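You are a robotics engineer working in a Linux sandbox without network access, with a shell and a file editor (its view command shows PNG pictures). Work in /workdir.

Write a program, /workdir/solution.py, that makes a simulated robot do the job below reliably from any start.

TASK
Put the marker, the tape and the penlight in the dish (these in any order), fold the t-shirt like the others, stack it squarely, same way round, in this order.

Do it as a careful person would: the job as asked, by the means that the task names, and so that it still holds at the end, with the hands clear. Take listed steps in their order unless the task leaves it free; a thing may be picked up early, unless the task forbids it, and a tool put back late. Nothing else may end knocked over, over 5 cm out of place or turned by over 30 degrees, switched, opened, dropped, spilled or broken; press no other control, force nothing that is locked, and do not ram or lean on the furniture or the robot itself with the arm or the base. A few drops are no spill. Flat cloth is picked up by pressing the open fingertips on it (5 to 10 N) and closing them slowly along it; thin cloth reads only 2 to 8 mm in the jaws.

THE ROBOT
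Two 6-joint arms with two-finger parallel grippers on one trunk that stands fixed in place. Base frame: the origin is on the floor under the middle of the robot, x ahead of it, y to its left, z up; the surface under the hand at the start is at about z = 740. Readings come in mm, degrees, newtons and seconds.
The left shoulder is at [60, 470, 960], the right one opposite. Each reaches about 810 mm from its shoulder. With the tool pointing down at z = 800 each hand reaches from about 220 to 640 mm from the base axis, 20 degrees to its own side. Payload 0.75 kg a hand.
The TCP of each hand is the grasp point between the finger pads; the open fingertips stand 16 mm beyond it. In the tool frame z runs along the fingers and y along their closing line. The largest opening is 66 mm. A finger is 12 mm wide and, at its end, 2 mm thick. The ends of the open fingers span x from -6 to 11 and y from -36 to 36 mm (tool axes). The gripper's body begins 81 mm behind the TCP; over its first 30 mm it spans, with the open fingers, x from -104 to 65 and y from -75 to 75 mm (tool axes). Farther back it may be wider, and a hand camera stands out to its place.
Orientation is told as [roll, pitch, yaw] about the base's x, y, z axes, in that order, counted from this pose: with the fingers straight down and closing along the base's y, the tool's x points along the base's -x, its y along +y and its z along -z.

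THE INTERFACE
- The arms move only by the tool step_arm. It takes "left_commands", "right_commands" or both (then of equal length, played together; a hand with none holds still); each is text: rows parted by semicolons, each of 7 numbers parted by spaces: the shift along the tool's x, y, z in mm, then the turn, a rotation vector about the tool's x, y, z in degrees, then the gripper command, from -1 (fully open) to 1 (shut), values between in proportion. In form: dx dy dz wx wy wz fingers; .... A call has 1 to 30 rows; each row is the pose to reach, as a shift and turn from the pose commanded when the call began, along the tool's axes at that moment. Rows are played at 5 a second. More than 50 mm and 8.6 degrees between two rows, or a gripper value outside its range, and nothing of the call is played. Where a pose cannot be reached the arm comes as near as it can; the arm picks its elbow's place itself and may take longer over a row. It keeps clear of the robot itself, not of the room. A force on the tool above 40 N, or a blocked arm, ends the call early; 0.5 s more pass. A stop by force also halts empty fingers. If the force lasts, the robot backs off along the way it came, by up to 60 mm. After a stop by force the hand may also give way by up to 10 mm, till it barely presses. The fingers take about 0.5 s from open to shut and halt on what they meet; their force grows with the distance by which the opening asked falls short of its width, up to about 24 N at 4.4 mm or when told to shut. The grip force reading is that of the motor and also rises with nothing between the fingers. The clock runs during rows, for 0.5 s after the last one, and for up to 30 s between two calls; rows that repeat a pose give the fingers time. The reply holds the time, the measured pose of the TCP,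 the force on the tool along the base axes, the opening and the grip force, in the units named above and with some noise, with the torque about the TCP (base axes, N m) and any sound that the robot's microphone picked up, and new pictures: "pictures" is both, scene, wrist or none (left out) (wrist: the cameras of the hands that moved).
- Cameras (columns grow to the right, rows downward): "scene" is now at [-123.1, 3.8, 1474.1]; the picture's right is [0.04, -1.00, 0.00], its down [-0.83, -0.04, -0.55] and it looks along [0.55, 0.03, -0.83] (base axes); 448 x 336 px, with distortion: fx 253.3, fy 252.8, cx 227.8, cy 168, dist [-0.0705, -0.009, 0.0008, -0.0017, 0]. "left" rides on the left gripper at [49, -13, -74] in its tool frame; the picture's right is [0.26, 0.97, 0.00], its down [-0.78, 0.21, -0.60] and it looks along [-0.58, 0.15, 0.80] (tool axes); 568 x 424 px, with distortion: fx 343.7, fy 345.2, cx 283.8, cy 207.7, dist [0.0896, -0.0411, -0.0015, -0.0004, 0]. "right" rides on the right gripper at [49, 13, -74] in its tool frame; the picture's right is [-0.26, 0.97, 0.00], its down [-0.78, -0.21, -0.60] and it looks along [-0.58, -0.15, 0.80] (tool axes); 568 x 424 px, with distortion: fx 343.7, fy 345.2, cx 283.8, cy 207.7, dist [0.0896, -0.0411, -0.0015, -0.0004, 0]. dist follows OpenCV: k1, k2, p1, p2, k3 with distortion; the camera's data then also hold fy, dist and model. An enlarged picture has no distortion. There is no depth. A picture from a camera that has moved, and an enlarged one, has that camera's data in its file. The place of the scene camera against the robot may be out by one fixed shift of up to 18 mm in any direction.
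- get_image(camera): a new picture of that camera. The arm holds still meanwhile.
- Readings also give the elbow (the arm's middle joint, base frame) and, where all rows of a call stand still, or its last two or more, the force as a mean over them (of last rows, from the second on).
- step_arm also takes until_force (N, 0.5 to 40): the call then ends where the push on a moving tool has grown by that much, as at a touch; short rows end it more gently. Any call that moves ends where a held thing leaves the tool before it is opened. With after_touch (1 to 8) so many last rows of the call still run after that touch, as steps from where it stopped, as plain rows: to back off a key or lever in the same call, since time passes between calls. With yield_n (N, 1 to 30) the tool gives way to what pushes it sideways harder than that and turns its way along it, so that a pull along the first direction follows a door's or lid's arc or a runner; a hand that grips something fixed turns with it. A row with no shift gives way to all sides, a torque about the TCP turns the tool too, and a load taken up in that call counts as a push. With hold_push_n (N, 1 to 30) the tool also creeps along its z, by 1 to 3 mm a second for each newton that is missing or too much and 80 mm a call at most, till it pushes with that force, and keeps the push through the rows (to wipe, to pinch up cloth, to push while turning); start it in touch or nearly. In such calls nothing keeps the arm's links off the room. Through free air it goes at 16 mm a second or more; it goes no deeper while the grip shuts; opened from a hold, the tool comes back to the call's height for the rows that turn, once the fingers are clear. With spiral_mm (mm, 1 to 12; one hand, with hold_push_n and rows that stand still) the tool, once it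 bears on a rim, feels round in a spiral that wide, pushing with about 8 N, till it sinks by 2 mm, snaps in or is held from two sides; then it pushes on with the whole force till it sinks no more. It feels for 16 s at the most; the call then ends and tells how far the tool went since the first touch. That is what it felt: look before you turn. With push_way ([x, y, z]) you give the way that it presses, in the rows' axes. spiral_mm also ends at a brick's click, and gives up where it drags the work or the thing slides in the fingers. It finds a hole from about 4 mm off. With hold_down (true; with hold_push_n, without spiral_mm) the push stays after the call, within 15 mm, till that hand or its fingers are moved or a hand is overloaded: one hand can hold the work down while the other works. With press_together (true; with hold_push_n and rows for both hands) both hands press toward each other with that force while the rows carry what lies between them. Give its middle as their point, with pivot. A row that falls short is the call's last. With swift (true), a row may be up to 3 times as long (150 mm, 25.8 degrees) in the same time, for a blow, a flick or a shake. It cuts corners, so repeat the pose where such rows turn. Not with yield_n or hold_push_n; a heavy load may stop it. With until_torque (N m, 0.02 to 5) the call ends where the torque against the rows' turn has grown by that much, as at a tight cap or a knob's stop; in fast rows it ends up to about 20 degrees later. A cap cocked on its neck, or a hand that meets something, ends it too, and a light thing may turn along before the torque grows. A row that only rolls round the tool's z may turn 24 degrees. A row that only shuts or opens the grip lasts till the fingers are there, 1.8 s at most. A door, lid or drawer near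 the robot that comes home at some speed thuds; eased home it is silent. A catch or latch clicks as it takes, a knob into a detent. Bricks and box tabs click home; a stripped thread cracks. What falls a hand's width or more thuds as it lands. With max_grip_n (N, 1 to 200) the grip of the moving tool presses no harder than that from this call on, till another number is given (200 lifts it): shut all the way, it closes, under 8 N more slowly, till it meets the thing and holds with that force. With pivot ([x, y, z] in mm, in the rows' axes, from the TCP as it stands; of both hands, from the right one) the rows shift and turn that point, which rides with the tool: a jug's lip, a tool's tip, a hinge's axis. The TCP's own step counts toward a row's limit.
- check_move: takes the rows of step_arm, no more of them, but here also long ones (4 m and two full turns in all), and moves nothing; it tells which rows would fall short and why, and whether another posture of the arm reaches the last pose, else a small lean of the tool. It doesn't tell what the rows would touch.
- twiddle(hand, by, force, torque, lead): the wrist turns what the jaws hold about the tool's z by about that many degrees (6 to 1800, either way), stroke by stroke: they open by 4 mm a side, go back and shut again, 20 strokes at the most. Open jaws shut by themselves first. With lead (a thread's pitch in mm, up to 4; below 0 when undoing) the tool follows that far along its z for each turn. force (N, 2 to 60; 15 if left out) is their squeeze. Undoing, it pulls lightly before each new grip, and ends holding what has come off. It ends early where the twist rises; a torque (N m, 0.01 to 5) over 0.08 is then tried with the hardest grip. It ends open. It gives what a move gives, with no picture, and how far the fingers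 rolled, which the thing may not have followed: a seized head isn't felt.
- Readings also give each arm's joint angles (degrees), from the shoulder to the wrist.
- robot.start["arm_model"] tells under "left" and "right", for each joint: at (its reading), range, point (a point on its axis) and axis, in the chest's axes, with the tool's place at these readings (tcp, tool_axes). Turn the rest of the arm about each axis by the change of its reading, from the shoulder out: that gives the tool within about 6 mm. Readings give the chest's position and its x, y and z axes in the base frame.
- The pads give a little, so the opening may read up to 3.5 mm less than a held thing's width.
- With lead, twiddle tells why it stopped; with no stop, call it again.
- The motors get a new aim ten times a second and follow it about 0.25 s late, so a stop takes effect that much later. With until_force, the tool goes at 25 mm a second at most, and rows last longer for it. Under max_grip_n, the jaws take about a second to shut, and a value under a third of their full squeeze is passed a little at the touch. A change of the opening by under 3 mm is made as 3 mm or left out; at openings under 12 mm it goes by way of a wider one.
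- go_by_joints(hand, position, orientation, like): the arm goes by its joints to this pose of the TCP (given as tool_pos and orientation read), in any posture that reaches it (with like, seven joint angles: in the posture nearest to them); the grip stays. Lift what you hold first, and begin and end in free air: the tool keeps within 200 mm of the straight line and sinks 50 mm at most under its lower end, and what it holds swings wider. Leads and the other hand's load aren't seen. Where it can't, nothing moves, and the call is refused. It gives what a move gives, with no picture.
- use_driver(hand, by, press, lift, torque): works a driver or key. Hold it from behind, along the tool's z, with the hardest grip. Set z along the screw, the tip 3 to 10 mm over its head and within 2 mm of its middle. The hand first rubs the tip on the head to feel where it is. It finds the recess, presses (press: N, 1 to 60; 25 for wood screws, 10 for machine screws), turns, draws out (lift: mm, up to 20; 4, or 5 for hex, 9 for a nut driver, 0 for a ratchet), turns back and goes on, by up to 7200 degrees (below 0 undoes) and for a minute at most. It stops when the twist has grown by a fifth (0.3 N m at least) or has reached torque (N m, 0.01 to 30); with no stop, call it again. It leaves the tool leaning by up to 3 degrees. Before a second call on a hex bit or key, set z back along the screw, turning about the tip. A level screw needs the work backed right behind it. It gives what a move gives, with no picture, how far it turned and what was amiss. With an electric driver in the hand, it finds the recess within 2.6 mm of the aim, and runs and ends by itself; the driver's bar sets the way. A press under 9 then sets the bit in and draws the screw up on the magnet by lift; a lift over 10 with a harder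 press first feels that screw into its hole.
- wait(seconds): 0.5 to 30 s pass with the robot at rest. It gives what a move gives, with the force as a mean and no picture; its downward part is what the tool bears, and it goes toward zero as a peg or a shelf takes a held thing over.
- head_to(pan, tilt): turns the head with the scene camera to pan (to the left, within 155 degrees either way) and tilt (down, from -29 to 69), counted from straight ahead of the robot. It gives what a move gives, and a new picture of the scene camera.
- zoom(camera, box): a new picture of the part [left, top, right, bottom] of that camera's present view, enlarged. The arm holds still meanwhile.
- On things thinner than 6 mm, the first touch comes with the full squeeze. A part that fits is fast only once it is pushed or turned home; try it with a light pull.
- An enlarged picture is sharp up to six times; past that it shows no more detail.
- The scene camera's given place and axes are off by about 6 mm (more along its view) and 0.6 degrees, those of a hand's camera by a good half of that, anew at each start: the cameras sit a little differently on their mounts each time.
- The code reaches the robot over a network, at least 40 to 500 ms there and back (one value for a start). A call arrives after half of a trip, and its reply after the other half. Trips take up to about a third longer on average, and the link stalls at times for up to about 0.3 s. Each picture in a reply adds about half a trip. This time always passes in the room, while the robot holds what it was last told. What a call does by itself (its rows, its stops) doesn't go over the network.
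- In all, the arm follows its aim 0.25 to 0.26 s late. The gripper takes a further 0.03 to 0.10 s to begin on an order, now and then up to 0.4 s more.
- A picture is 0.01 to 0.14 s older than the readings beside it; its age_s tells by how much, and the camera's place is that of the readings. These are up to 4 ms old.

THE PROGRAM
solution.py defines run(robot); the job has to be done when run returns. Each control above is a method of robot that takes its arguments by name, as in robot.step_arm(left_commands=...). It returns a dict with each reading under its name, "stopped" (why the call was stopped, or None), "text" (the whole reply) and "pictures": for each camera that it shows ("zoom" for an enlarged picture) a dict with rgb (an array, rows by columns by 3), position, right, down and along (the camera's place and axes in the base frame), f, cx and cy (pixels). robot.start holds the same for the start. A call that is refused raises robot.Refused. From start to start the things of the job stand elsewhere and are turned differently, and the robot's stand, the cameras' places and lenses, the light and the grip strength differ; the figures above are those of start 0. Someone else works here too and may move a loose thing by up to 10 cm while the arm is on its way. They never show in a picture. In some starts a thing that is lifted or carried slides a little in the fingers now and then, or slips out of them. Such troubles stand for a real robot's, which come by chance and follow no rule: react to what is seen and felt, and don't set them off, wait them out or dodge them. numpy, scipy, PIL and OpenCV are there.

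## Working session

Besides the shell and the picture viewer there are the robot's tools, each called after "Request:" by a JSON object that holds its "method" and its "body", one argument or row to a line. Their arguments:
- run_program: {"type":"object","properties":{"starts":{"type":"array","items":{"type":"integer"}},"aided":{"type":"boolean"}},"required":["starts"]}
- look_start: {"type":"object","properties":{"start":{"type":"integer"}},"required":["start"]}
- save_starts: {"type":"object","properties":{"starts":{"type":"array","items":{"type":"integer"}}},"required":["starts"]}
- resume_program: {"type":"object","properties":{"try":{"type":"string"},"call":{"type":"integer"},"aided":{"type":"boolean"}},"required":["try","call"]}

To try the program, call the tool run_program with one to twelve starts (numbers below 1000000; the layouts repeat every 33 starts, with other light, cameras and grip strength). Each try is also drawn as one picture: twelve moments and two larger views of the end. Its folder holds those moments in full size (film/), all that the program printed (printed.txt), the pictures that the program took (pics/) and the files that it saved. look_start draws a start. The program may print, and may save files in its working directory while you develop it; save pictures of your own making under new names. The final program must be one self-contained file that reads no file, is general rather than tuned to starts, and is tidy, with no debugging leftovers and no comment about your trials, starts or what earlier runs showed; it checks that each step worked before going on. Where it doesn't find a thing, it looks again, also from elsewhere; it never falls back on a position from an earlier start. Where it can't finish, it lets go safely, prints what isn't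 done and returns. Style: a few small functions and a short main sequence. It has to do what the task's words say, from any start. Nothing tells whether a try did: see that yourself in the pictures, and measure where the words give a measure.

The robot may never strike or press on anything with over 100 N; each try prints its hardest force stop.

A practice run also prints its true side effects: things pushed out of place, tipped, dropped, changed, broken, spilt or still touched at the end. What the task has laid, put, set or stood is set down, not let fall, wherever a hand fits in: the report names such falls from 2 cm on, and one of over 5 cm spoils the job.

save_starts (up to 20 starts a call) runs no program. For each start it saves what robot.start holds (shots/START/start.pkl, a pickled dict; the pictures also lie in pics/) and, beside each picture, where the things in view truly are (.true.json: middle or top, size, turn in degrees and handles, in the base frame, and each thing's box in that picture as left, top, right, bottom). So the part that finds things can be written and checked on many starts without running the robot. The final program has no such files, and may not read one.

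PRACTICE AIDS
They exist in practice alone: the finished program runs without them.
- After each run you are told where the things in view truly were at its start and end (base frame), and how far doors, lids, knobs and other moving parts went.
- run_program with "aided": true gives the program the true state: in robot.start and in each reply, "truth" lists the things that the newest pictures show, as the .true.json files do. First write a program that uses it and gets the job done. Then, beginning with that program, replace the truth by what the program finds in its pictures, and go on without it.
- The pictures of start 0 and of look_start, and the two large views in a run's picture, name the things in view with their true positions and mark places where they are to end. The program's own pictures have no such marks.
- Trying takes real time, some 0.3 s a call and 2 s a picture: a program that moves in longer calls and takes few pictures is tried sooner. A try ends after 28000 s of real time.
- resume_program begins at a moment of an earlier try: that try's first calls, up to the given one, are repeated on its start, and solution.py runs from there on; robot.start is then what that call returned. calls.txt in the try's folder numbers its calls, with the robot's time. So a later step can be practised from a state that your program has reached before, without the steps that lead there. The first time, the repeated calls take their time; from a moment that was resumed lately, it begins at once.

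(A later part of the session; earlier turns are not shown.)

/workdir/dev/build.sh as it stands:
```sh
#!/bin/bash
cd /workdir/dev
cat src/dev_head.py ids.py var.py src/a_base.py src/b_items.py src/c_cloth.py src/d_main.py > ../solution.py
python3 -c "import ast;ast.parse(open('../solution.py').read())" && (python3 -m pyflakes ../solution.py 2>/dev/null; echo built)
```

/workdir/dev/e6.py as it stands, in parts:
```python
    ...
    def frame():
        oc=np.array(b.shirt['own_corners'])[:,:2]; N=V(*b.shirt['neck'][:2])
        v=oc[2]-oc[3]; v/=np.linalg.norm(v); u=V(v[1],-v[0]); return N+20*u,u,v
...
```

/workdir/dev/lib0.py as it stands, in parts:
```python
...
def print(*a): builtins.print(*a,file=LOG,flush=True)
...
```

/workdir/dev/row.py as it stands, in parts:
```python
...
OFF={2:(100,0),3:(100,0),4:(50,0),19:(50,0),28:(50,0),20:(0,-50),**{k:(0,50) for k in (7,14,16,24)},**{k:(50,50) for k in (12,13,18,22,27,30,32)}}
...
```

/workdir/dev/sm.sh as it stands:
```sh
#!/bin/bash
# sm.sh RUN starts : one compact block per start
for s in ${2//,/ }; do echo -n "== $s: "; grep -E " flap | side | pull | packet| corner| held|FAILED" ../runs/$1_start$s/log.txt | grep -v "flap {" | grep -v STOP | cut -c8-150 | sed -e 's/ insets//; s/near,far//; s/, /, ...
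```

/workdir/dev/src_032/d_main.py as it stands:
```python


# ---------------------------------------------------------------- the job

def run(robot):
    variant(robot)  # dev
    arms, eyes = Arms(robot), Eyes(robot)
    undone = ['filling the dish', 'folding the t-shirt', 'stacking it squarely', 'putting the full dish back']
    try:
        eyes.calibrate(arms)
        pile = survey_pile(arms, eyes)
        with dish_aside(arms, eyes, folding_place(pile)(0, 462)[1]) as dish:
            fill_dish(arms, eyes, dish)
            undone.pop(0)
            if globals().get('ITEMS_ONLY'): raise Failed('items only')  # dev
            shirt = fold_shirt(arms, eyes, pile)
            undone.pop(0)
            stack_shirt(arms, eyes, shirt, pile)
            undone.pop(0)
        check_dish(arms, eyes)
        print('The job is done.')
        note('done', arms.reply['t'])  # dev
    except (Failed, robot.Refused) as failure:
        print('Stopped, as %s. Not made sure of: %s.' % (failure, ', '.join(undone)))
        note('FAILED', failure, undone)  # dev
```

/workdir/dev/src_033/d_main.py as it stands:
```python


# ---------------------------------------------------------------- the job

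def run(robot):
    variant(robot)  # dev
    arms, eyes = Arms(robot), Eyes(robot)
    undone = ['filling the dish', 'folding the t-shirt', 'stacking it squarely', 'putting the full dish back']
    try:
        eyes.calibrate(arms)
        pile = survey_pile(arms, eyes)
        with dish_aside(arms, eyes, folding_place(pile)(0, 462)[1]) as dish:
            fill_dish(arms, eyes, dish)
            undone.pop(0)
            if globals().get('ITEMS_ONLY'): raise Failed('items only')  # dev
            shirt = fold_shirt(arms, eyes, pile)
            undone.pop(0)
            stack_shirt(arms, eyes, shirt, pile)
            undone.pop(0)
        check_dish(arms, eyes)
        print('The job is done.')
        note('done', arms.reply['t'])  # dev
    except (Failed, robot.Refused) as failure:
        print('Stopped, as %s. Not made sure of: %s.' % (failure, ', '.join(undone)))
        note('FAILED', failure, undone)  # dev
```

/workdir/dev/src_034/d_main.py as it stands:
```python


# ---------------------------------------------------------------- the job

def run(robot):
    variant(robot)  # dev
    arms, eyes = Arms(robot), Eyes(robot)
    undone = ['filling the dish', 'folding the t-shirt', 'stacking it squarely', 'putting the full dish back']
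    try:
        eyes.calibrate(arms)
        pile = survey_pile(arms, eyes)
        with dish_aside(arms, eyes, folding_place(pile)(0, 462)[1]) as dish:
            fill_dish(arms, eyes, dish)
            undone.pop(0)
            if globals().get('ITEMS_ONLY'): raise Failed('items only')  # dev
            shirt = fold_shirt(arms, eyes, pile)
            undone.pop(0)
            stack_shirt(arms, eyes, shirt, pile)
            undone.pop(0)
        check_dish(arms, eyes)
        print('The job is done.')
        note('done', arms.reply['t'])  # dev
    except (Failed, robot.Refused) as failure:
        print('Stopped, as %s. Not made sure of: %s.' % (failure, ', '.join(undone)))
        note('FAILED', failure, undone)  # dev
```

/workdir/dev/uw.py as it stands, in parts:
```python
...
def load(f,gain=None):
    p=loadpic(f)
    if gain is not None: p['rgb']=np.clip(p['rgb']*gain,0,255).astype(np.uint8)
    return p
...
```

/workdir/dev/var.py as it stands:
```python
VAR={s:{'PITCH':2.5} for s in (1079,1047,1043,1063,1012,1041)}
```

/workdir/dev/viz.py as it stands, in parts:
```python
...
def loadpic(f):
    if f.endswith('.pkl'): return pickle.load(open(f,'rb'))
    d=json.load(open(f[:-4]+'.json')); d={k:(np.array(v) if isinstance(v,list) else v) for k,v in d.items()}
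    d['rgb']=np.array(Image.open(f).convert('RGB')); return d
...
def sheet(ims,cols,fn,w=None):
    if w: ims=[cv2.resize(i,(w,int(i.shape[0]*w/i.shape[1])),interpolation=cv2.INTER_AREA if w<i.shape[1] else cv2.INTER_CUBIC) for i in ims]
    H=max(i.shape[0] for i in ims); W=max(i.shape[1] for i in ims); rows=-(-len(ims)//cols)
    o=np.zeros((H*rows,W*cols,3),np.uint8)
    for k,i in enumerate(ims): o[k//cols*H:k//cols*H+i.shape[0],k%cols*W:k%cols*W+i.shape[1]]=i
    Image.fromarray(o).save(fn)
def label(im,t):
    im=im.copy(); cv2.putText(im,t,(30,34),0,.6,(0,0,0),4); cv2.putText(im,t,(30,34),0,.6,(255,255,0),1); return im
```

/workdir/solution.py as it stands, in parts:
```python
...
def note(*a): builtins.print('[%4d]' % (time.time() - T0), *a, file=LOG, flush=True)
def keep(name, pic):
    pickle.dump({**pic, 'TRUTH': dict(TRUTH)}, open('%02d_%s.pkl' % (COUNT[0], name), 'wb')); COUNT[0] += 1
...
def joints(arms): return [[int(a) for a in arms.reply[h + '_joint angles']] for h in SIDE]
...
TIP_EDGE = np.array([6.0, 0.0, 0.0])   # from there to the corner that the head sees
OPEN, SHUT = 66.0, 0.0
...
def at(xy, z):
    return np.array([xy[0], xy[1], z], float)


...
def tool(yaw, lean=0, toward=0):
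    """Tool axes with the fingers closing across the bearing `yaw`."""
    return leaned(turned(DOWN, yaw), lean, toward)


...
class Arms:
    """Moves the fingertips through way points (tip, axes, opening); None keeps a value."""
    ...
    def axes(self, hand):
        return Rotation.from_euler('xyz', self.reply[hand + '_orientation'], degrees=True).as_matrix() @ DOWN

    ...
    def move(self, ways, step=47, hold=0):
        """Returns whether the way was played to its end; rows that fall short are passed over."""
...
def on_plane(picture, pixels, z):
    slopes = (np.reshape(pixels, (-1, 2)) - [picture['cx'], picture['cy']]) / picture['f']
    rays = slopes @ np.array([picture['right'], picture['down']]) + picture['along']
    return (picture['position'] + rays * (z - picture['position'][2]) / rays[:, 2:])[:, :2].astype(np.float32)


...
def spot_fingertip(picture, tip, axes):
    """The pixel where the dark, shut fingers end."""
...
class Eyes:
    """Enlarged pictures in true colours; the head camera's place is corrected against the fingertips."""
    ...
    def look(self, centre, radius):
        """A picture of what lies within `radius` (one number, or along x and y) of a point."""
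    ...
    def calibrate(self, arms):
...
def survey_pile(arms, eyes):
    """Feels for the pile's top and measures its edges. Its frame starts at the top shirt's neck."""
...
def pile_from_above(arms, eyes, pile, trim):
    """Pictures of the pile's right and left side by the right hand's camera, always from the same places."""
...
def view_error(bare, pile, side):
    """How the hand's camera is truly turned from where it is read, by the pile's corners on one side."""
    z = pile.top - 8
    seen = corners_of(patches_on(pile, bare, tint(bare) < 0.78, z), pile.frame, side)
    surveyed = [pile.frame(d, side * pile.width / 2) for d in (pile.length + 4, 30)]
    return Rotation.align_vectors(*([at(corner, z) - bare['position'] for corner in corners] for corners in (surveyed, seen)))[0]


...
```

```bash
cd /workdir/dev; S=1026,1049,1048,1009,1058,1031,1079,1047,1043,1063,1012,1041; ./sm.sh 035 $S | sed -E 's/(f[rl] [0-9]+ [-0-9.]+\| ?)+//'; for s in ${S//,/ }; do echo $s $(grep " trim" ../runs/035_start$s/log.txt | cut -c8-) $(grep STOP ../runs/035_start$s/log.txt | grep -v None | cut -c1-200); done; cat wv.py
```

```text
== 1026:  packet [114,114,109,-143,-133,-124] 240| corner [3 374] 11|
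   R [58,32,13,10,23] [-15 19]| L [-15,-12,-8,-8,-8] [-14 4]| pull 317 24 -8 20 13| pull 60 66 -15 50 17| held 7.3| held 4.0|
   R [27,15,7,7,5] [-9 12]| L [-17,-12,-5,-3,1] [-18 4]| pull 60 31 -17 27 10| held 4.4|
   R [6,4,2,4,5] [-9 10]| L [-5,-5,-3,5,8] [-13 -2]|
== 1049:  packet [120,118,115,-145,-136,-128] 247| corner [-6 375] 2|
   R [54,29,10,10,15] [-6 15]| L [-4,-2,-4,-6,-13] [7 -7]| pull 60 64 -4 50 13| held 4.1|
   R [9,7,4,9,9] [-4 9]| L [-6,-6,-5,-5,-6] [8 -9]|
== 1048:  packet [114,112,112,-143,-137,-129] 242| corner [-12 365] -4|
   R [10,5,-2,4,12] [5 -14]| L [-9,-7,-5,-6,-8] [11 3]| pull 60 10 -10 18 8| held 5.2|
   R [-6,-10,-10,-3,6] [8 -8]| L [9,8,7,1,-6] [10 -11]|
== 1009:  packet [125,119,115,-146,-138,-130] 250| corner [3 392] 11|
   R [54,23,9,10,35] [13 12]| L [-29,-32,-32,-27,-22] [-1 -4]| pull 315 35 -22 31 -10| pull 60 65 -29 50 10| held 7.0| held 4.8|
   R [9,-2,-11,-13,-7] [12 -12]| L [-7,-9,-20,-11,-9] [-1 -6]|
== 1058:  packet [115,114,112,-146,-140,-134] 247| corner [-16 373] -8|
   R [22,10,1,9,29] [1 5]| L [-3,-4,-5,-11,-20] [10 -9]| pull 322 33 -20 29 -3| pull 60 28 -4 24 8| held 7.4| held 5.9|
   R [7,-3,-7,-7,-1] [6 -2]| L [-4,-1,1,1,-6] [-2 -9]|
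== 1031:  packet [114,112,107,-148,-135,-127] 240| corner [-11 374] -3|
   R [34,17,10,18,36] [-7 15]| L [-10,-9,-12,-16,-23] [8 -9]| pull 316 45 -23 41 5| pull 60 39 -12 35 13| held 7.5| held 5.1|
   R [-6,-8,-6,2,5] [7 -1]| L [-1,3,4,8,-1] [4 -10]|
== 1079:  packet [121,116,112,-144,-135,-129] 244| corner [-6 379] 2|
   R [47,22,6,7,11] [-10 16]| L [-3,1,-3,-10,-13] [-3 -2]| pull 60 58 -2 50 14| held 3.2|
   R [6,5,1,5,12] [-10 13]| L [-3,3,-4,-7,-12] [-4 -4]|
== 1047:  packet [114,114,114,-143,-132,-124] 240| corner [-2 368] 6|
   R [44,20,5,8,10] [-8 12]| L [-5,-4,-5,-4,-4] [-3 -6]| pull 60 52 -4 48 10| held 5.0|
   R [2,-1,-4,3,10] [-7 -0]| L [3,5,7,8,-4] [0 -10]|
== 1043:  packet [100,99,98,-147,-142,-138] 234| corner [-13 363] -5|
   R [36,19,6,3,13] [-18 15]| L [7,5,-4,-4,-3] [-3 4]| pull 61 41 8 37 13| held 3.6|
   R [0,-1,-1,3,9] [-16 3]| L [8,8,5,9,6] [-2 -3]|
== 1063:  packet [121,117,112,-143,-133,-123] 242| corner [-17 373] -9|
   R [44,24,10,10,30] [-19 16]| L [-6,-9,-10,-11,-16] [3 -4]| pull 319 42 -16 38 15| pull 60 54 -6 50 14| held 7.7| held 3.5|
   R [7,5,1,0,5] [5 3]| L [-5,-5,-6,-4,6] [-5 -5]|
== 1012:  packet [113,114,110,-140,-132,-126] 238| corner [-8 373] 0|
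   R [24,11,6,10,24] [-5 -2]| L [-5,-3,-5,-5,-8] [5 -5]| pull 322 27 -8 23 3| pull 60 27 -5 23 8| held 7.1| held 6.2|
   R [-4,-4,-7,-5,-2] [6 -5]| L [9,9,9,12,8] [0 -11]|
== 1041:  packet [115,114,110,-151,-141,-133] 248| corner [-2 378] 6|
   R [25,11,11,17,37] [0 -6]| L [-22,-24,-29,-24,-31] [5 -1]| pull 322 39 -30 35 -2| pull 60 26 -22 24 8| held 7.4| held 4.1|
   R [-5,-6,-7,-9,-3] [5 -10]| L [-8,-5,-11,-4,-4] [-3 -11]|
1026 trim [ 4.2 -5.7 1.7] [ 34] STOP 29.5 stopped in row 13 (right hand): the force on the tool changed by as much as was asked; the commanded pose now lies on the row's line, as far along as the tool got 17 [] {'right': (arr
1049 trim [ 1.8 -3.8 2. ] [ 27] STOP 19.7 stopped in row 13 (right hand): the force on the tool changed by as much as was asked; the commanded pose now lies on the row's line, as far along as the tool got 17 [] {'right': (arr [ 384] STOP 174.8 stopped in row 1 (right hand): the force on the tool passed its limit at 44 N (the readings are from after the stop); the commanded pose is now the measured one 2 [] {'left': (array(
1048 trim [-2.3 2.1 1.6] [ 26] STOP 19.5 stopped in row 13 (right hand): the force on the tool changed by as much as was asked; the commanded pose now lies on the row's line, as far along as the tool got 17 [] {'right': (arr
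1009 trim [-0.4 1.2 1.3] [ 27] STOP 19.6 stopped in row 13 (right hand): the force on the tool changed by as much as was asked; the commanded pose now lies on the row's line, as far along as the tool got 17 [] {'right': (arr
1058 trim [0.5 0. 6.3] [ 35] STOP 27.2 stopped in row 13 (right hand): the force on the tool changed by as much as was asked; the commanded pose now lies on the row's line, as far along as the tool got 17 [] {'right': (arr [ 190] STOP 116.0 stopped in row 2 (right hand): the force on the tool changed by as much as was asked; the commanded pose now lies on the row's line, as far along as the tool got 2 [] {'right': (arra [ 279] STOP 151.1 stopped in row 6 (left hand): the held thing left the tool; the commanded pose is now the measured one 12 [] {'left': (array([442., 392., 796.]), array([ -23., -204., -9.]))} [2362] STOP 471.6 stopped in row 2 (right hand): the force on the tool passed its limit at 40 N (the readings are from after the stop); the commanded pose is now the measured one 4 [] {'right': (array
1031 trim [ 2.6 -1.5 -1.3] [ 29] STOP 21.0 stopped in row 13 (right hand): the force on the tool changed by as much as was asked; the commanded pose now lies on the row's line, as far along as the tool got 17 [] {'right': (arr
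1079 trim [ 3.5 -6.2 0. ] [ 32] STOP 23.7 stopped in row 15 (right hand): the force on the tool changed by as much as was asked; the commanded pose now lies on the row's line, as far along as the tool got 17 [] {'right': (arr
1047 trim [ 3.1 -3.3 -1.6] [ 25] STOP 19.8 stopped in row 13 (right hand): the force on the tool changed by as much as was asked; the commanded pose now lies on the row's line, as far along as the tool got 17 [] {'right': (arr
1043 trim [ 2.8 -5.8 0.5] [ 26] STOP 19.4 stopped in row 14 (right hand): the force on the tool changed by as much as was asked; the commanded pose now lies on the row's line, as far along as the tool got 17 [] {'right': (arr
1063 trim [ 1.8 -4.4 3.2] [ 29] STOP 21.1 stopped in row 13 (right hand): the force on the tool changed by as much as was asked; the commanded pose now lies on the row's line, as far along as the tool got 17 [] {'right': (arr [ 111] STOP 76.8 stopped in row 1 (right hand): the held thing left the tool; the commanded pose is now the measured one 11 [] {'right': (array([419., 0., 799.]), array([ 25., -325., -18.]))} [ 303] STOP 135.1 stopped in row 2 (left hand): the force on the tool changed by as much as was asked; the commanded pose now lies on the row's line, as far along as the tool got 2 [] {'left': (array(
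1012 trim [ 2.6 0. -3.5] [ 28] STOP 19.9 stopped in row 13 (right hand): the force on the tool changed by as much as was asked; the commanded pose now lies on the row's line, as far along as the tool got 17 [] {'right': (arr
1041 trim [ 1.4 0.9 -1.5] [ 33] STOP 24.5 stopped in row 13 (right hand): the force on the tool changed by as much as was asked; the commanded pose now lies on the row's line, as far along as the tool got 17 [] {'right': (arr
# wrist views as plan pictures with the detected outlines: wv.py RUN starts rounds cols
from row import *
import os,re
src=open('/workdir/solution.py').read(); cwd=os.getcwd(); os.chdir('/tmp/mock'); G={}; exec(src,G); os.chdir(cwd)
run=sys.argv[1]; ims=[]; w=int(sys.argv[5]) if len(sys.argv)>5 else 400
for s in sys.argv[2].split(','):
    d=f'../runs/{run}_start{s}/'; l=[l for l in open(d+'log.txt') if '] pile [' in l][0]
    v=[float(x) for x in re.findall(r'-?\d+\.?\d*',l[7:])]; pile=G['Pile'](G['Frame'](v[:2],v[2]),*v[3:6]); ox,oy=OFF.get(int(s)%33,(0,0))
    W={-1:sorted(glob.glob(d+'*wpile0.pkl')),1:sorted(glob.glob(d+'*wpile1.pkl'))}
    for r in map(int,sys.argv[3].split(',')):
        if r>=len(W[1])-1: ims.append(np.zeros((w,w,3),np.uint8)); continue
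        r=r%(len(W[1])-1); out=np.zeros((w,w,3),np.uint8); res=440/w
        for side in (-1,1):
            b,c=loadpic(W[side][0]),loadpic(W[side][r+1]); under,over=G['outlines_on_pile'](b,c,pile,side)
            sh=under[0]-G['patches_on'](pile,b,G['tint'](b)<0.78,pile.top-8)[0]
            im=ortho([c],z=pile.top+17,xr=(160+ox-sh[0],600+ox-sh[0]),yr=(-805+oy-sh[1],-365+oy-sh[1]),res=res,grid=False)[:w,:w].copy()
            im=np.clip(im*(130/np.median(im[im[...,2]>im[...,0]*1.3][:,2])),0,255).astype(np.uint8)
            for o,col in ((under,(255,0,0)),(over,(0,255,0))):
                cv2.polylines(im,[np.int32(np.c_[(-365+oy-o[:,1])/res,(600+ox-o[:,0])/res])],True,col,1)
            sl=slice(0,w//2) if side>0 else slice(w//2,w); out[:,sl]=im[:,sl]
        ims.append(label(out,f'{s} r{r}'))
sheet(ims,int(sys.argv[4]),'out/b.png')
```

```bash
cd /workdir/dev; cat > /tmp/lg2.py <<'E'
import glob,re,numpy as np,sys
sys.path.insert(0,'/workdir/dev')
from row import OFF
R=np.load('/tmp/R.npy'); lay=[int(d.split('start')[1])%33 for d in sorted(glob.glob('../runs/03[124]_start*'))]
T={l:r[:2] for l,r in zip(lay,R)}
num=lambda s:[float(x) for x in re.findall(r'-?\d+\.?\d*',s)]
A=[]
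for d in sorted(glob.glob('../runs/024_start*')+glob.glob('../runs/03[035]_start*')):
    try: L=[l[7:] for l in open(d+'/log.txt')]
    except: continue
    s=int(d.split('start')[1]); o=np.array(OFF.get(s%33,(0,0)))
    f=[l for l in L if l.strip().startswith('fold ')]; c=[l for l in L if l.strip().startswith('corner')]
    sd=[l for l in L if l.strip().startswith('side -1')]
    p=num([l for l in L if l.strip().startswith('pile [')][0])
    if not sd or not c: continue
    n=num(f[0]); 
    dr=[l for l in L if l.strip().startswith('dragged')][0]; nec=num(dr.split("'nec'")[1])[:2]; cor=np.array(num(dr.split("'cor'")[1])[:12]).reshape(4,3)
    fl=cor[np.argmax(cor[:,0]+cor[:,1])]; nl=cor[np.argmax(-cor[:,0]+cor[:,1])]; fr=cor[np.argmax(cor[:,0]-cor[:,1])]
    cd,cw=num(c[0])[:2]
    row=[*T[s%33],p[0]-o[0]-561,p[1]-o[1]+587,p[3],p[4],p[5],n[2]-n[4],n[3]-n[5],nec[0]-o[0],fl[0]-o[0],nl[0]-o[0],fr[0]-o[0],p[0]-cd-fl[0],num(sd[0])[1],num(sd[0])[5],*num(sd[0])[6:8]]
    A.append(row); print(d[8:],'%2d'%(s%33),' '.join('%5.0f'%x for x in row))
A=np.array(A); names='shx shw pilex piley plen pwid ptop neckex neckey truneck trufl trunl trufr flerr far near endn endf'.split(); print(names)
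C=np.corrcoef(A.T)
for k in (1,14,15,16,17): print(names[k],' '.join('%s %.2f'%(n,c) for n,c in zip(names,C[k]) if abs(c)>0.33 and n!=names[k]))
E
python3 /tmp/lg2.py
```

```text
024_start33  0   -11   -20     2     1   354   279   777     9     5   570   567   210   553     1    26    22    -2    -9
024_start35  2   -14     5     1    -6   362   284   777    12     3   570   567   217   550     7    12    32     4    10
024_start36  3   -15   -60    -7     4   352   273   775     7     2   559   544   199   551     3    64    28   -11    16
024_start37  4    12    -3    -1     1   356   276   777    11     0   558   555   202   541     6    12    10    -3    -7
024_start38  5    -9    -7     1     1   355   280   775    10     3   563   553   205   555     2    50    10    -2    15
024_start39  6    -1    -3     1    -2   354   280   778    11     5   572   571   218   553     0    27    11    -6    -9
024_start40  7   -17   -41    -1     1   351   278   776    12     4   565   561   215   551     4    60    20    -6    21
024_start41  8    -7   -22     1     1   353   277   776    10     0   567   558   210   556     2    55    20    -5    16
024_start42  9    -1   -15     2     0   357   282   776    11     5   564   559   206   553    -3    29    17     5    -4
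024_start43 10    28    -5     0     2   351   275   776    11     0   567   562   215   550     9    22    13     9    -1
024_start44 11    11    11    -1     1   357   281   776    10     5   560   554   201   547     7    12    13    -4    -9
030_start1002 12    -9    -6    -2    -2   358   282   776    11     3   553   538   201   546    13    10    45     5    11
030_start1003 13    -4   -17    -4     0   357   280   777    10     4   559   553   201   546     8    11    25    -5    -1
030_start1004 14   -16    -3     0     1   351   278   777    10     2   557   554   201   543    -4    30    12     9     5
030_start1007 17     3   -24     0     1   355   281   776    11     5   567   565   214   550     2    29    18    -5    -1
030_start1008 18    -3     4     0    -2   358   280   776    10     0   558   547   198   547     3    26    13     6     4
030_start1010 20    -9   -45    -1     2   355   279   775    10     3   559   560   203   549     2    30    13   -16    15
030_start1022 32    -0    22    -5     0   356   281   777     9     7   562   562   209   548    10    14    21    -1   -11
030_start1030  7   -17   -41    -1    -1   352   280   776    10     6   563   554   206   551    11    42    24   -12    17
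030_start1046 23   -15   -54     0     0   353   279   774     9     2   561   555   203   548     7    47    14   -14    20
030_start1061  5    -9    -7    -1     2   354   280   777     9     3   561   554   202   551     1    32    24    -6    13
030_start1073 17     3   -24    -1     0   353   281   775    10     4   561   552   205   547     7    29    16    -5    12
030_start34  1     2    -4    -3     0   351   278   777    10     3   558   563   206   542     3    11    27    -8    -9
033_start1011 21    36    -2    -1    -2   357   281   775    10     3   567   577   217   543    -4    20    24     1   -15
033_start1013 23   -15   -54    -2     2   351   277   775     9     1   558   547   196   551     6    54    27   -14    22
033_start1014 24    -9   -34     0    -1   352   279   775    10     4   563   556   201   553    -3    51    18   -14    19
033_start1015 25     4    20     0     1   353   278   776    10     2   558   554   203   549    -1    14    22    13    -7
033_start1016 26    -7   -42    -1     2   351   277   775     8     2   556   545   195   547     3    51    24    -3    16
033_start1017 27    -5    -5     1     0   359   278   775    11     2   565   562   220   560     6    25    24     4    12
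033_start1018 28    -7    -6     6    -8   364   283   776    12     1   572   576   216   542    -9    11    21     2   -11
033_start1019 29    12   -21    -1     2   351   278   777    11     4   559   549   199   550    12    24    19    -9     3
033_start1020 30     4   -17    -1    -1   359   279   777    10     3   564   564   206   555     9    22    26   -18    14
033_start1021 31    13    -4     3    -2   356   281   775    11     1   560   552   202   544    -2    24    12     7     2
033_start1025  2   -14     5    -2    -1   358   282   777     9     4   557   550   199   546    -2    18    26    12     1
033_start1055 32    -0    22    -1     0   359   283   776    10     7   561   559   206   546     7    14    26     7   -11
035_start1009 19   -14    20     3    -6   359   282   776    10    -2   567   559   212   558     2    54    35    13    12
035_start1012 22    -5    -1    -2    -1   358   281   777     8     5   563   559   208   554     8    24    24    -5    -2
035_start1026  3   -15   -60    -5     3   353   276   775     9     1   551   540   191   545    13    58    23   -15    19
035_start1031  8    -7   -22     0     1   352   279   777     9     1   573   569   215   562     3    34    36    -7    15
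035_start1041 18    -3     4     0    -1   358   278   776    10     1   567   565   213   548    -2    25    37     0    -6
035_start1043 20    -9   -45     0     0   357   281   775    10     1   565   566   210   549     8    36    13   -18    15
035_start1047 24    -9   -34    -2     0   348   278   776    10     3   562   558   209   552     3    44    10    -8    12
035_start1048 25     4    20    -1     0   354   280   776    10     2   561   568   216   548     4    10    12     5   -14
035_start1049 26    -7   -42     1     0   354   279   775     8     1   568   564   216   564     4    54    15    -6    15
035_start1058  2   -14     5    -2    -2   358   283   777     9     4   568   569   217   551     6    22    29     1     5
035_start1063  7   -17   -41     2    -3   356   280   776    13     4   571   573   222   560     7    44    30   -19    16
035_start1079 23   -15   -54     1    -1   353   278   773    10     1   566   559   212   557     9    47    11   -10    16
['shx', 'shw', 'pilex', 'piley', 'plen', 'pwid', 'ptop', 'neckex', 'neckey', 'truneck', 'trufl', 'trunl', 'trufr', 'flerr', 'far', 'near', 'endn', 'endf']
shw shx 0.41 piley -0.37 plen 0.49 pwid 0.49 ptop 0.55 far -0.73 endn 0.77 endf -0.73
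far shx -0.51 shw -0.73 plen -0.50 pwid -0.46 ptop -0.52 trufr 0.48 endn -0.45 endf 0.78
near 
endn shw 0.77 plen 0.33 flerr -0.36 far -0.45 endf -0.52
endf shx -0.60 shw -0.73 plen -0.34 ptop -0.46 trufl -0.38 trufr 0.47 far 0.78 endn -0.52
```

```bash
cd /workdir/dev; echo "VAR={}" > var.py; ./build.sh; cat >> ../solution.py <<'E'


def run(robot):
    arms, eyes = Arms(robot), Eyes(robot)
    eyes.calibrate(arms)
    pile = survey_pile(arms, eyes)
    bare = pile_from_above(arms, eyes, pile, np.eye(3))
    note('err', [np.round(view_error(bare[s], pile, s).as_rotvec(degrees=True), 1).tolist() for s in (-1, 1)], joints(arms)[1])
    for w, z, lean in ((380, 795, 0), (380, 795, 20), (140, 850, -22), (-104, 815, -35), (-104, 815, 0)):
        place = pile.frame(186, w, z)
        arms.move({'right': [(at(arms.aim['right'][0], 870),), (at(place, 870), tool(0, lean, -90), SHUT), (place,)]}, hold=1)
        tip = arms.tip('right') + arms.axes('right') @ TIP_EDGE
        picture = eyes.look(tip, 70)
        keep('tip', picture)
        pixel = spot_fingertip(picture, tip, arms.axes('right'))
        note('tip', w, lean, None if pixel is None else np.round(on_plane(picture, pixel, tip[2])[0] - tip[:2]), joints(arms)[1], np.round(arms.tip('right') - place), np.round(arms.reply['right_orientation'], 1))
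E
```

```text
built
```

Request:
{"method": "run_program", "body": {
  "starts": [1026,1049,1079,1043,1048,1009,1055,1011],
  "aided": true
}}

```text
start 1026: the program ran to its end; ended at 62 s after 33 calls; force stops 0; side effects: none; picture: runs/036_start1026/film.png
truly, at the start (base frame, mm): marker middle [372.0, -355.0, 751.0], turned -23.0 degrees; dish top [417.0, 321.0, 744.0], turned -78.0 degrees; tape middle [497.0, -373.0, 753.0], turned -81.0 degrees; penlight middle [583.0, 362.0, 749.0], turned -50.0 degrees; work t-shirt middle [590.0, -58.0, 750.0], its own corners (two of the hem, then the upper outer ends) [[352.0, -292.0, 742.0], [281.0, 175.0, 750.0], [669.0, 280.0, 747.0], [779.0, -398.0, 744.0]], the middle of its top edge [823.0, -59.0, 742.0], 73% lying open; dish middle [417.0, 321.0, 755.0], turned -78.0 degrees
truly, at the end (base frame, mm): marker middle [372.0, -355.0, 751.0], turned -23.0 degrees; dish top [417.0, 321.0, 744.0], turned -78.0 degrees; tape middle [497.0, -373.0, 753.0], turned -81.0 degrees; penlight middle [583.0, 362.0, 749.0], turned -50.0 degrees; work t-shirt middle [590.0, -58.0, 750.0], its own corners (two of the hem, then the upper outer ends) [[352.0, -292.0, 742.0], [281.0, 175.0, 750.0], [669.0, 280.0, 747.0], [779.0, -398.0, 744.0]], the middle of its top edge [823.0, -59.0, 742.0], 73% lying open; folded t-shirt middle [482.0, -586.0, 769.0], turned -89.0 degrees; folded t-shirt middle [500.0, -592.0, 749.0], turned -91.0 degrees

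start 1049: the program ran to its end; ended at 43 s after 33 calls; force stops 0; side effects: none; picture: runs/036_start1049/film.png
truly, at the start (base frame, mm): marker middle [328.0, -330.0, 751.0], turned 0.0 degrees; dish top [303.0, 278.0, 744.0], turned -97.0 degrees; tape middle [451.0, -357.0, 753.0], turned -76.0 degrees; penlight middle [481.0, 327.0, 749.0], turned -32.0 degrees; work t-shirt middle [490.0, -58.0, 750.0], its own corners (two of the hem, then the upper outer ends) [[252.0, -292.0, 742.0], [181.0, 175.0, 750.0], [569.0, 280.0, 747.0], [679.0, -398.0, 744.0]], the middle of its top edge [723.0, -59.0, 742.0], 73% lying open; dish middle [303.0, 278.0, 755.0], turned -97.0 degrees
truly, at the end (base frame, mm): marker middle [328.0, -330.0, 751.0], turned 0.0 degrees; dish top [303.0, 278.0, 744.0], turned -97.0 degrees; tape middle [451.0, -357.0, 753.0], turned -76.0 degrees; penlight middle [481.0, 327.0, 749.0], turned -32.0 degrees; work t-shirt middle [490.0, -58.0, 750.0], its own corners (two of the hem, then the upper outer ends) [[252.0, -292.0, 742.0], [181.0, 175.0, 750.0], [569.0, 280.0, 747.0], [679.0, -398.0, 744.0]], the middle of its top edge [723.0, -59.0, 742.0], 73% lying open; folded t-shirt middle [382.0, -586.0, 769.0], turned -89.0 degrees; folded t-shirt middle [400.0, -593.0, 749.0], turned -91.0 degrees

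start 1079: the program ran to its end; ended at 51 s after 33 calls; force stops 0; side effects: none; picture: runs/036_start1079/film.png
truly, at the start (base frame, mm): marker middle [297.0, -334.0, 751.0], turned -24.0 degrees; dish top [292.0, 337.0, 744.0], turned -87.0 degrees; tape middle [429.0, -359.0, 753.0], turned -105.0 degrees; penlight middle [433.0, 276.0, 749.0], turned -62.0 degrees; work t-shirt middle [490.0, -58.0, 750.0], its own corners (two of the hem, then the upper outer ends) [[252.0, -292.0, 742.0], [181.0, 175.0, 750.0], [569.0, 280.0, 747.0], [679.0, -398.0, 744.0]], the middle of its top edge [723.0, -59.0, 742.0], 73% lying open; dish middle [292.0, 337.0, 755.0], turned -87.0 degrees; folded t-shirt middle [382.0, -586.0, 769.0], turned -89.0 degrees; folded t-shirt middle [400.0, -593.0, 749.0], turned -91.0 degrees
truly, at the end (base frame, mm): marker middle [297.0, -334.0, 751.0], turned -24.0 degrees; dish top [292.0, 337.0, 744.0], turned -87.0 degrees; tape middle [429.0, -359.0, 753.0], turned -105.0 degrees; penlight middle [433.0, 276.0, 749.0], turned -62.0 degrees; work t-shirt middle [490.0, -58.0, 750.0], its own corners (two of the hem, then the upper outer ends) [[252.0, -292.0, 742.0], [181.0, 175.0, 750.0], [569.0, 280.0, 747.0], [679.0, -398.0, 744.0]], the middle of its top edge [723.0, -59.0, 742.0], 73% lying open; folded t-shirt middle [382.0, -586.0, 769.0], turned -89.0 degrees; folded t-shirt middle [400.0, -593.0, 749.0], turned -91.0 degrees

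start 1043: the program ran to its end; ended at 42 s after 33 calls; force stops 0; side effects: none; picture: runs/036_start1043/film.png
truly, at the start (base frame, mm): marker middle [279.0, -379.0, 751.0], turned -5.0 degrees; dish top [302.0, 288.0, 744.0], turned -109.0 degrees; tape middle [401.0, -389.0, 753.0], turned -107.0 degrees; penlight middle [442.0, 269.0, 749.0], turned -94.0 degrees; work t-shirt middle [490.0, -108.0, 750.0], its own corners (two of the hem, then the upper outer ends) [[252.0, -342.0, 742.0], [181.0, 125.0, 750.0], [569.0, 230.0, 747.0], [679.0, -448.0, 744.0]], the middle of its top edge [723.0, -109.0, 742.0], 73% lying open; dish middle [302.0, 288.0, 755.0], turned -109.0 degrees; folded t-shirt middle [382.0, -636.0, 769.0], turned -89.0 degrees; folded t-shirt middle [400.0, -643.0, 749.0], turned -91.0 degrees
truly, at the end (base frame, mm): marker middle [279.0, -379.0, 751.0], turned -5.0 degrees; dish top [302.0, 288.0, 744.0], turned -109.0 degrees; tape middle [401.0, -389.0, 753.0], turned -107.0 degrees; penlight middle [442.0, 269.0, 749.0], turned -94.0 degrees; work t-shirt middle [490.0, -108.0, 750.0], its own corners (two of the hem, then the upper outer ends) [[252.0, -342.0, 742.0], [181.0, 125.0, 750.0], [569.0, 230.0, 747.0], [679.0, -448.0, 744.0]], the middle of its top edge [723.0, -109.0, 742.0], 73% lying open; folded t-shirt middle [381.0, -636.0, 769.0], turned -89.0 degrees; folded t-shirt middle [399.0, -642.0, 749.0], turned -91.0 degrees

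start 1048: the program ran to its end; ended at 42 s after 33 calls; force stops 0; side effects: none; picture: runs/036_start1048/film.png
truly, at the start (base frame, mm): marker middle [290.0, -348.0, 751.0], turned -24.0 degrees; dish top [303.0, 329.0, 744.0], turned -79.0 degrees; tape middle [474.0, -357.0, 753.0], turned -89.0 degrees; penlight middle [563.0, 376.0, 749.0], turned 133.0 degrees; work t-shirt middle [490.0, -58.0, 750.0], its own corners (two of the hem, then the upper outer ends) [[252.0, -292.0, 742.0], [181.0, 175.0, 750.0], [569.0, 280.0, 747.0], [679.0, -398.0, 744.0]], the middle of its top edge [723.0, -59.0, 742.0], 73% lying open; dish middle [303.0, 329.0, 755.0], turned -79.0 degrees
truly, at the end (base frame, mm): marker middle [290.0, -348.0, 751.0], turned -24.0 degrees; dish top [303.0, 329.0, 744.0], turned -79.0 degrees; tape middle [474.0, -357.0, 753.0], turned -89.0 degrees; penlight middle [563.0, 376.0, 749.0], turned 133.0 degrees; work t-shirt middle [490.0, -58.0, 750.0], its own corners (two of the hem, then the upper outer ends) [[252.0, -292.0, 742.0], [181.0, 175.0, 750.0], [569.0, 280.0, 747.0], [679.0, -398.0, 744.0]], the middle of its top edge [723.0, -59.0, 742.0], 73% lying open; folded t-shirt middle [382.0, -586.0, 769.0], turned -89.0 degrees; folded t-shirt middle [400.0, -593.0, 749.0], turned -91.0 degrees

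start 1009: the program ran to its end; ended at 42 s after 33 calls; force stops 0; side effects: none; picture: runs/036_start1009/film.png
truly, at the start (base frame, mm): marker middle [424.0, -338.0, 751.0], turned 23.0 degrees; dish top [347.0, 307.0, 744.0], turned -87.0 degrees; tape middle [532.0, -342.0, 753.0], turned -86.0 degrees; penlight middle [519.0, 437.0, 749.0], turned 56.0 degrees; work t-shirt middle [540.0, -58.0, 750.0], its own corners (two of the hem, then the upper outer ends) [[302.0, -292.0, 742.0], [231.0, 175.0, 750.0], [619.0, 280.0, 747.0], [729.0, -398.0, 744.0]], the middle of its top edge [773.0, -59.0, 742.0], 73% lying open; dish middle [347.0, 307.0, 755.0], turned -87.0 degrees
truly, at the end (base frame, mm): marker middle [424.0, -338.0, 751.0], turned 23.0 degrees; dish top [347.0, 307.0, 744.0], turned -87.0 degrees; tape middle [532.0, -342.0, 753.0], turned -86.0 degrees; penlight middle [519.0, 437.0, 749.0], turned 56.0 degrees; work t-shirt middle [540.0, -58.0, 750.0], its own corners (two of the hem, then the upper outer ends) [[302.0, -292.0, 742.0], [231.0, 175.0, 750.0], [619.0, 280.0, 747.0], [729.0, -398.0, 744.0]], the middle of its top edge [773.0, -59.0, 742.0], 73% lying open; folded t-shirt middle [435.0, -587.0, 769.0], turned -89.0 degrees; folded t-shirt middle [453.0, -593.0, 749.0], turned -91.0 degrees

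start 1055: the program ran to its end; ended at 43 s after 33 calls; force stops 0; side effects: none; picture: runs/036_start1055/film.png
truly, at the start (base frame, mm): marker middle [324.0, -318.0, 751.0], turned -9.0 degrees; dish top [347.0, 354.0, 744.0], turned -94.0 degrees; tape middle [542.0, -317.0, 753.0], turned -118.0 degrees; penlight middle [563.0, 443.0, 749.0], turned 156.0 degrees; work t-shirt middle [540.0, -8.0, 750.0], its own corners (two of the hem, then the upper outer ends) [[302.0, -242.0, 742.0], [231.0, 225.0, 750.0], [619.0, 330.0, 747.0], [729.0, -348.0, 744.0]], the middle of its top edge [773.0, -9.0, 742.0], 73% lying open; folded t-shirt middle [432.0, -536.0, 769.0], turned -89.0 degrees; folded t-shirt middle [450.0, -543.0, 749.0], turned -91.0 degrees; dish middle [347.0, 354.0, 755.0], turned -94.0 degrees
truly, at the end (base frame, mm): marker middle [324.0, -318.0, 751.0], turned -9.0 degrees; dish top [347.0, 354.0, 744.0], turned -94.0 degrees; tape middle [542.0, -317.0, 753.0], turned -118.0 degrees; penlight middle [563.0, 443.0, 749.0], turned 156.0 degrees; work t-shirt middle [540.0, -8.0, 750.0], its own corners (two of the hem, then the upper outer ends) [[302.0, -242.0, 742.0], [231.0, 225.0, 750.0], [619.0, 330.0, 747.0], [729.0, -348.0, 744.0]], the middle of its top edge [773.0, -9.0, 742.0], 73% lying open; folded t-shirt middle [431.0, -536.0, 769.0], turned -89.0 degrees; folded t-shirt middle [449.0, -542.0, 749.0], turned -91.0 degrees

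start 1011: the program ran to its end; ended at 54 s after 33 calls; force stops 0; side effects: none; picture: runs/036_start1011/film.png
truly, at the start (base frame, mm): marker middle [312.0, -365.0, 751.0], turned 13.0 degrees; dish top [324.0, 351.0, 744.0], turned -91.0 degrees; tape middle [426.0, -337.0, 753.0], turned -95.0 degrees; penlight middle [521.0, 339.0, 749.0], turned 162.0 degrees; work t-shirt middle [490.0, -58.0, 750.0], its own corners (two of the hem, then the upper outer ends) [[252.0, -292.0, 742.0], [181.0, 175.0, 750.0], [569.0, 280.0, 747.0], [679.0, -398.0, 744.0]], the middle of its top edge [723.0, -59.0, 742.0], 73% lying open; dish middle [324.0, 351.0, 755.0], turned -91.0 degrees
truly, at the end (base frame, mm): marker middle [312.0, -365.0, 751.0], turned 13.0 degrees; dish top [324.0, 351.0, 744.0], turned -91.0 degrees; tape middle [426.0, -337.0, 753.0], turned -95.0 degrees; penlight middle [521.0, 339.0, 749.0], turned 162.0 degrees; work t-shirt middle [490.0, -58.0, 750.0], its own corners (two of the hem, then the upper outer ends) [[252.0, -292.0, 742.0], [181.0, 175.0, 750.0], [569.0, 280.0, 747.0], [679.0, -398.0, 744.0]], the middle of its top edge [723.0, -59.0, 742.0], 73% lying open; folded t-shirt middle [382.0, -586.0, 769.0], turned -89.0 degrees; folded t-shirt middle [400.0, -593.0, 749.0], turned -91.0 degrees
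```

```bash
cd /workdir/dev; cp sol_034.py ../solution.py; for s in 1026 1049 1079 1043 1048 1009 1055 1011; do echo == $s; grep -E "\] (err|tip)" ../runs/036_start$s/log.txt | cut -c8-150; done; python3 - <<'E'
import sys; sys.path.insert(0,'/workdir/dev')
from row import *
ims=[]
for s in (1026,1079,1048,1009):
    for f in sorted(glob.glob(f'../runs/036_start{s}/*_tip.pkl')):
        p=loadpic(f); im=p['rgb'].copy(); ims.append(label(cv2.resize(im,(280,280)),str(s)))
sheet(ims,5,'out/b.png')
E
```

```text
== 1026
err [[-6.8, 2.5, -1.6], [-5.1, -1.7, -2.1]] [9, 11, 0, 67, 0, 100, 84]
tip 380 0 [ 0. -0.] [32, 37, 0, 81, 0, 60, 33] [ 3. -1.  5.] [-0.5 -0.6 -0.3]
tip 380 20 [11.  1.] [39, 46, 0, 66, -16, 79, 43] [ 2. -1.  6.] [-20.4  -0.4   0.4]
tip 140 -22 [-16.   5.] [-7, 21, 0, 101, 24, 62, -20] [ 2. -2.  6.] [21.7 -0.2 -0.3]
tip -104 -35 [-18.  13.] [-39, 47, 0, 65, 26, 90, -44] [ 2. -1.  8.] [34.9 -0.3 -0.2]
tip -104 0 [-0.  1.] [-27, 31, 0, 88, 0, 60, -28] [2. 1. 8.] [ 0.1 -0.6  0.2]
== 1049
err [[-4.1, 0.8, -1.8], [-1.5, -2.2, -2.5]] [12, -6, 0, 91, 0, 96, 87]
tip 380 0 [-0.  0.] [39, 25, 0, 104, 0, 50, 40] [ 1. -2.  1.] [-0.4 -0.1 -0.1]
tip 380 20 [4. 1.] [46, 34, 0, 91, -14, 69, 53] [ 2. -1. -0.] [-20.5  -0.1   0.1]
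tip 140 -22 [-6.  0.] [-10, 7, 0, 123, 25, 55, -26] [ 2. -1.  3.] [21.5 -0.3  0.2]
tip -104 -35 [-4.  5.] [-47, 36, 0, 89, 23, 82, -56] [-0.  0.  3.] [35.  -0.1  0.1]
tip -104 0 [ 3. -1.] [-35, 19, 0, 109, 0, 51, -35] [ 2. -1.  5.] [ 0.2 -0.4  0. ]
== 1079
err [[-6.8, 1.7, 0.0], [-4.4, -3.3, -0.5]] [12, -6, 0, 91, 0, 96, 87]
tip 380 0 [-0.  1.] [39, 26, 0, 103, 0, 50, 39] [ 2. -0.  2.] [-0.4 -0.2  0.1]
tip 380 20 [ 3. 14.] [46, 35, 0, 90, -15, 70, 53] [ 1. -0. -0.] [-20.4  -0.3   0.1]
tip 140 -22 [-12.   1.] [-10, 7, 0, 123, 26, 55, -26] [ 2. -0.  3.] [21.5 -0.5  0. ]
tip -104 -35 [-9.  9.] [-47, 36, 0, 88, 23, 82, -56] [ 1. -1.  3.] [34.7 -0.2 -0.1]
tip -104 0 [ 4. -2.] [-34, 19, 0, 109, 0, 50, -34] [2. 0. 3.] [ 0.  -0.4  0. ]
== 1043
err [[-6.3, 1.3, -0.5], [-3.2, -2.1, -1.1]] [2, -7, 0, 91, 0, 96, 77]
tip 380 0 [-0.  2.] [33, 21, 0, 111, 0, 47, 34] [ 3. -1.  4.] [-0.2  0.1 -0.4]
tip 380 20 [3. 4.] [41, 29, 0, 100, -16, 65, 50] [ 2. -0.  5.] [-20.2   0.1  -0.3]
tip 140 -22 [-9. -2.] [-18, 8, 0, 121, 23, 59, -32] [-1.  1.  5.] [21.7  0.2 -0.3]
tip -104 -35 [-11.  -1.] [-51, 42, 0, 77, 21, 89, -56] [0. 2. 4.] [35.2  0.2 -0.4]
tip -104 0 [ 4. -7.] [-40, 23, 0, 102, 0, 54, -40] [1. 2. 6.] [ 0.1 -0.2  0.3]
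== 1048
err [[2.8, -1.8, -1.6], [5.4, 0.5, -2.3]] [12, -7, 0, 91, 0, 96, 87]
tip 380 0 [-1. -2.] [39, 25, 0, 104, 0, 50, 40] [ 2. -2.  2.] [-0.5 -0.4  0. ]
tip 380 20 [-7. -2.] [46, 34, 0, 90, -15, 70, 53] [ 2. -1.  2.] [-20.7  -0.3   0.1]
tip 140 -22 [11. -2.] [-10, 6, 0, 123, 25, 56, -25] [ 1. -1.  6.] [21.5 -0.2 -0.2]
tip -104 -35 [ 12. -11.] [-47, 35, 0, 89, 23, 82, -56] [ 1. -0.  6.] [34.9 -0.2 -0.2]
tip -104 0 [4. 1.] [-34, 18, 0, 110, 0, 50, -35] [ 2. -0.  6.] [ 0.1 -0.6  0.1]
== 1009
err [[1.3, -0.1, -1.5], [2.4, 0.9, -2.3]] [9, 3, 0, 78, 0, 98, 85]
tip 380 0 [ -0. -10.] [34, 31, 0, 93, 0, 55, 35] [ 1. -1.  4.] [-0.6  0.1 -0.4]
tip 380 20 [ -2. -12.] [41, 40, 0, 79, -15, 74, 47] [2. 0. 2.] [-20.5   0.1  -0.1]
tip 140 -22 [ 7. -4.] [-9, 15, 0, 111, 25, 59, -23] [-0.  1.  4.] [21.6  0.  -0.2]
tip -104 -35 [37. -3.] [-43, 42, 0, 76, 24, 87, -50] [-1.  1.  7.] [35.1  0.1 -0.4]
tip -104 0 [3. 0.] [-31, 26, 0, 97, 0, 56, -31] [ 2. -1.  5.] [ 0.1  0.  -0.2]
== 1055
err [[2.4, 0.2, -1.9], [4.4, 1.9, -2.6]] [18, 4, 0, 78, 0, 98, 92]
tip 380 0 [-0.  1.] [40, 35, 0, 86, 0, 58, 41] [-0. -2.  4.] [-0.3 -0.2 -0.4]
tip 380 20 [-5.  0.] [46, 45, 0, 69, -14, 80, 50] [ 1. -3.  4.] [-20.4  -0.1   0.1]
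tip 140 -22 [10. -1.] [-1, 13, 0, 114, 26, 56, -17] [-0. -1.  6.] [21.6 -0.1  0.2]
tip -104 -35 [ 12. -13.] [-39, 35, 0, 89, 26, 80, -49] [-0. -0.  5.] [35.1  0.   0.2]
tip -104 0 [ 3. -3.] [-25, 21, 0, 105, 0, 53, -25] [ 0. -0.  6.] [ 0.3 -0.1 -0.1]
== 1011
err [[-0.4, -2.5, 3.1], [4.6, -1.4, 2.6]] [11, -7, 0, 91, 0, 95, 86]
tip 380 0 [-3.  3.] [39, 25, 0, 104, 0, 50, 40] [ 3. -2.  0.] [-0.6 -0.2 -0.2]
tip 380 20 [-11.   5.] [46, 34, 0, 91, -14, 69, 53] [ 3. -1.  2.] [-20.4  -0.3  -0.2]
tip 140 -22 [ 5. -7.] [-10, 6, 0, 123, 25, 56, -26] [ 2. -1.  5.] [21.5 -0.4  0.1]
tip -104 -35 [  0. -16.] [-47, 36, 0, 88, 22, 83, -56] [-0. -3.  4.] [34.9  0.  -0.2]
tip -104 0 [ 1. -8.] [-35, 19, 0, 110, 0, 50, -35] [ 1. -1.  4.] [ 0.1 -0.5  0.1]
```

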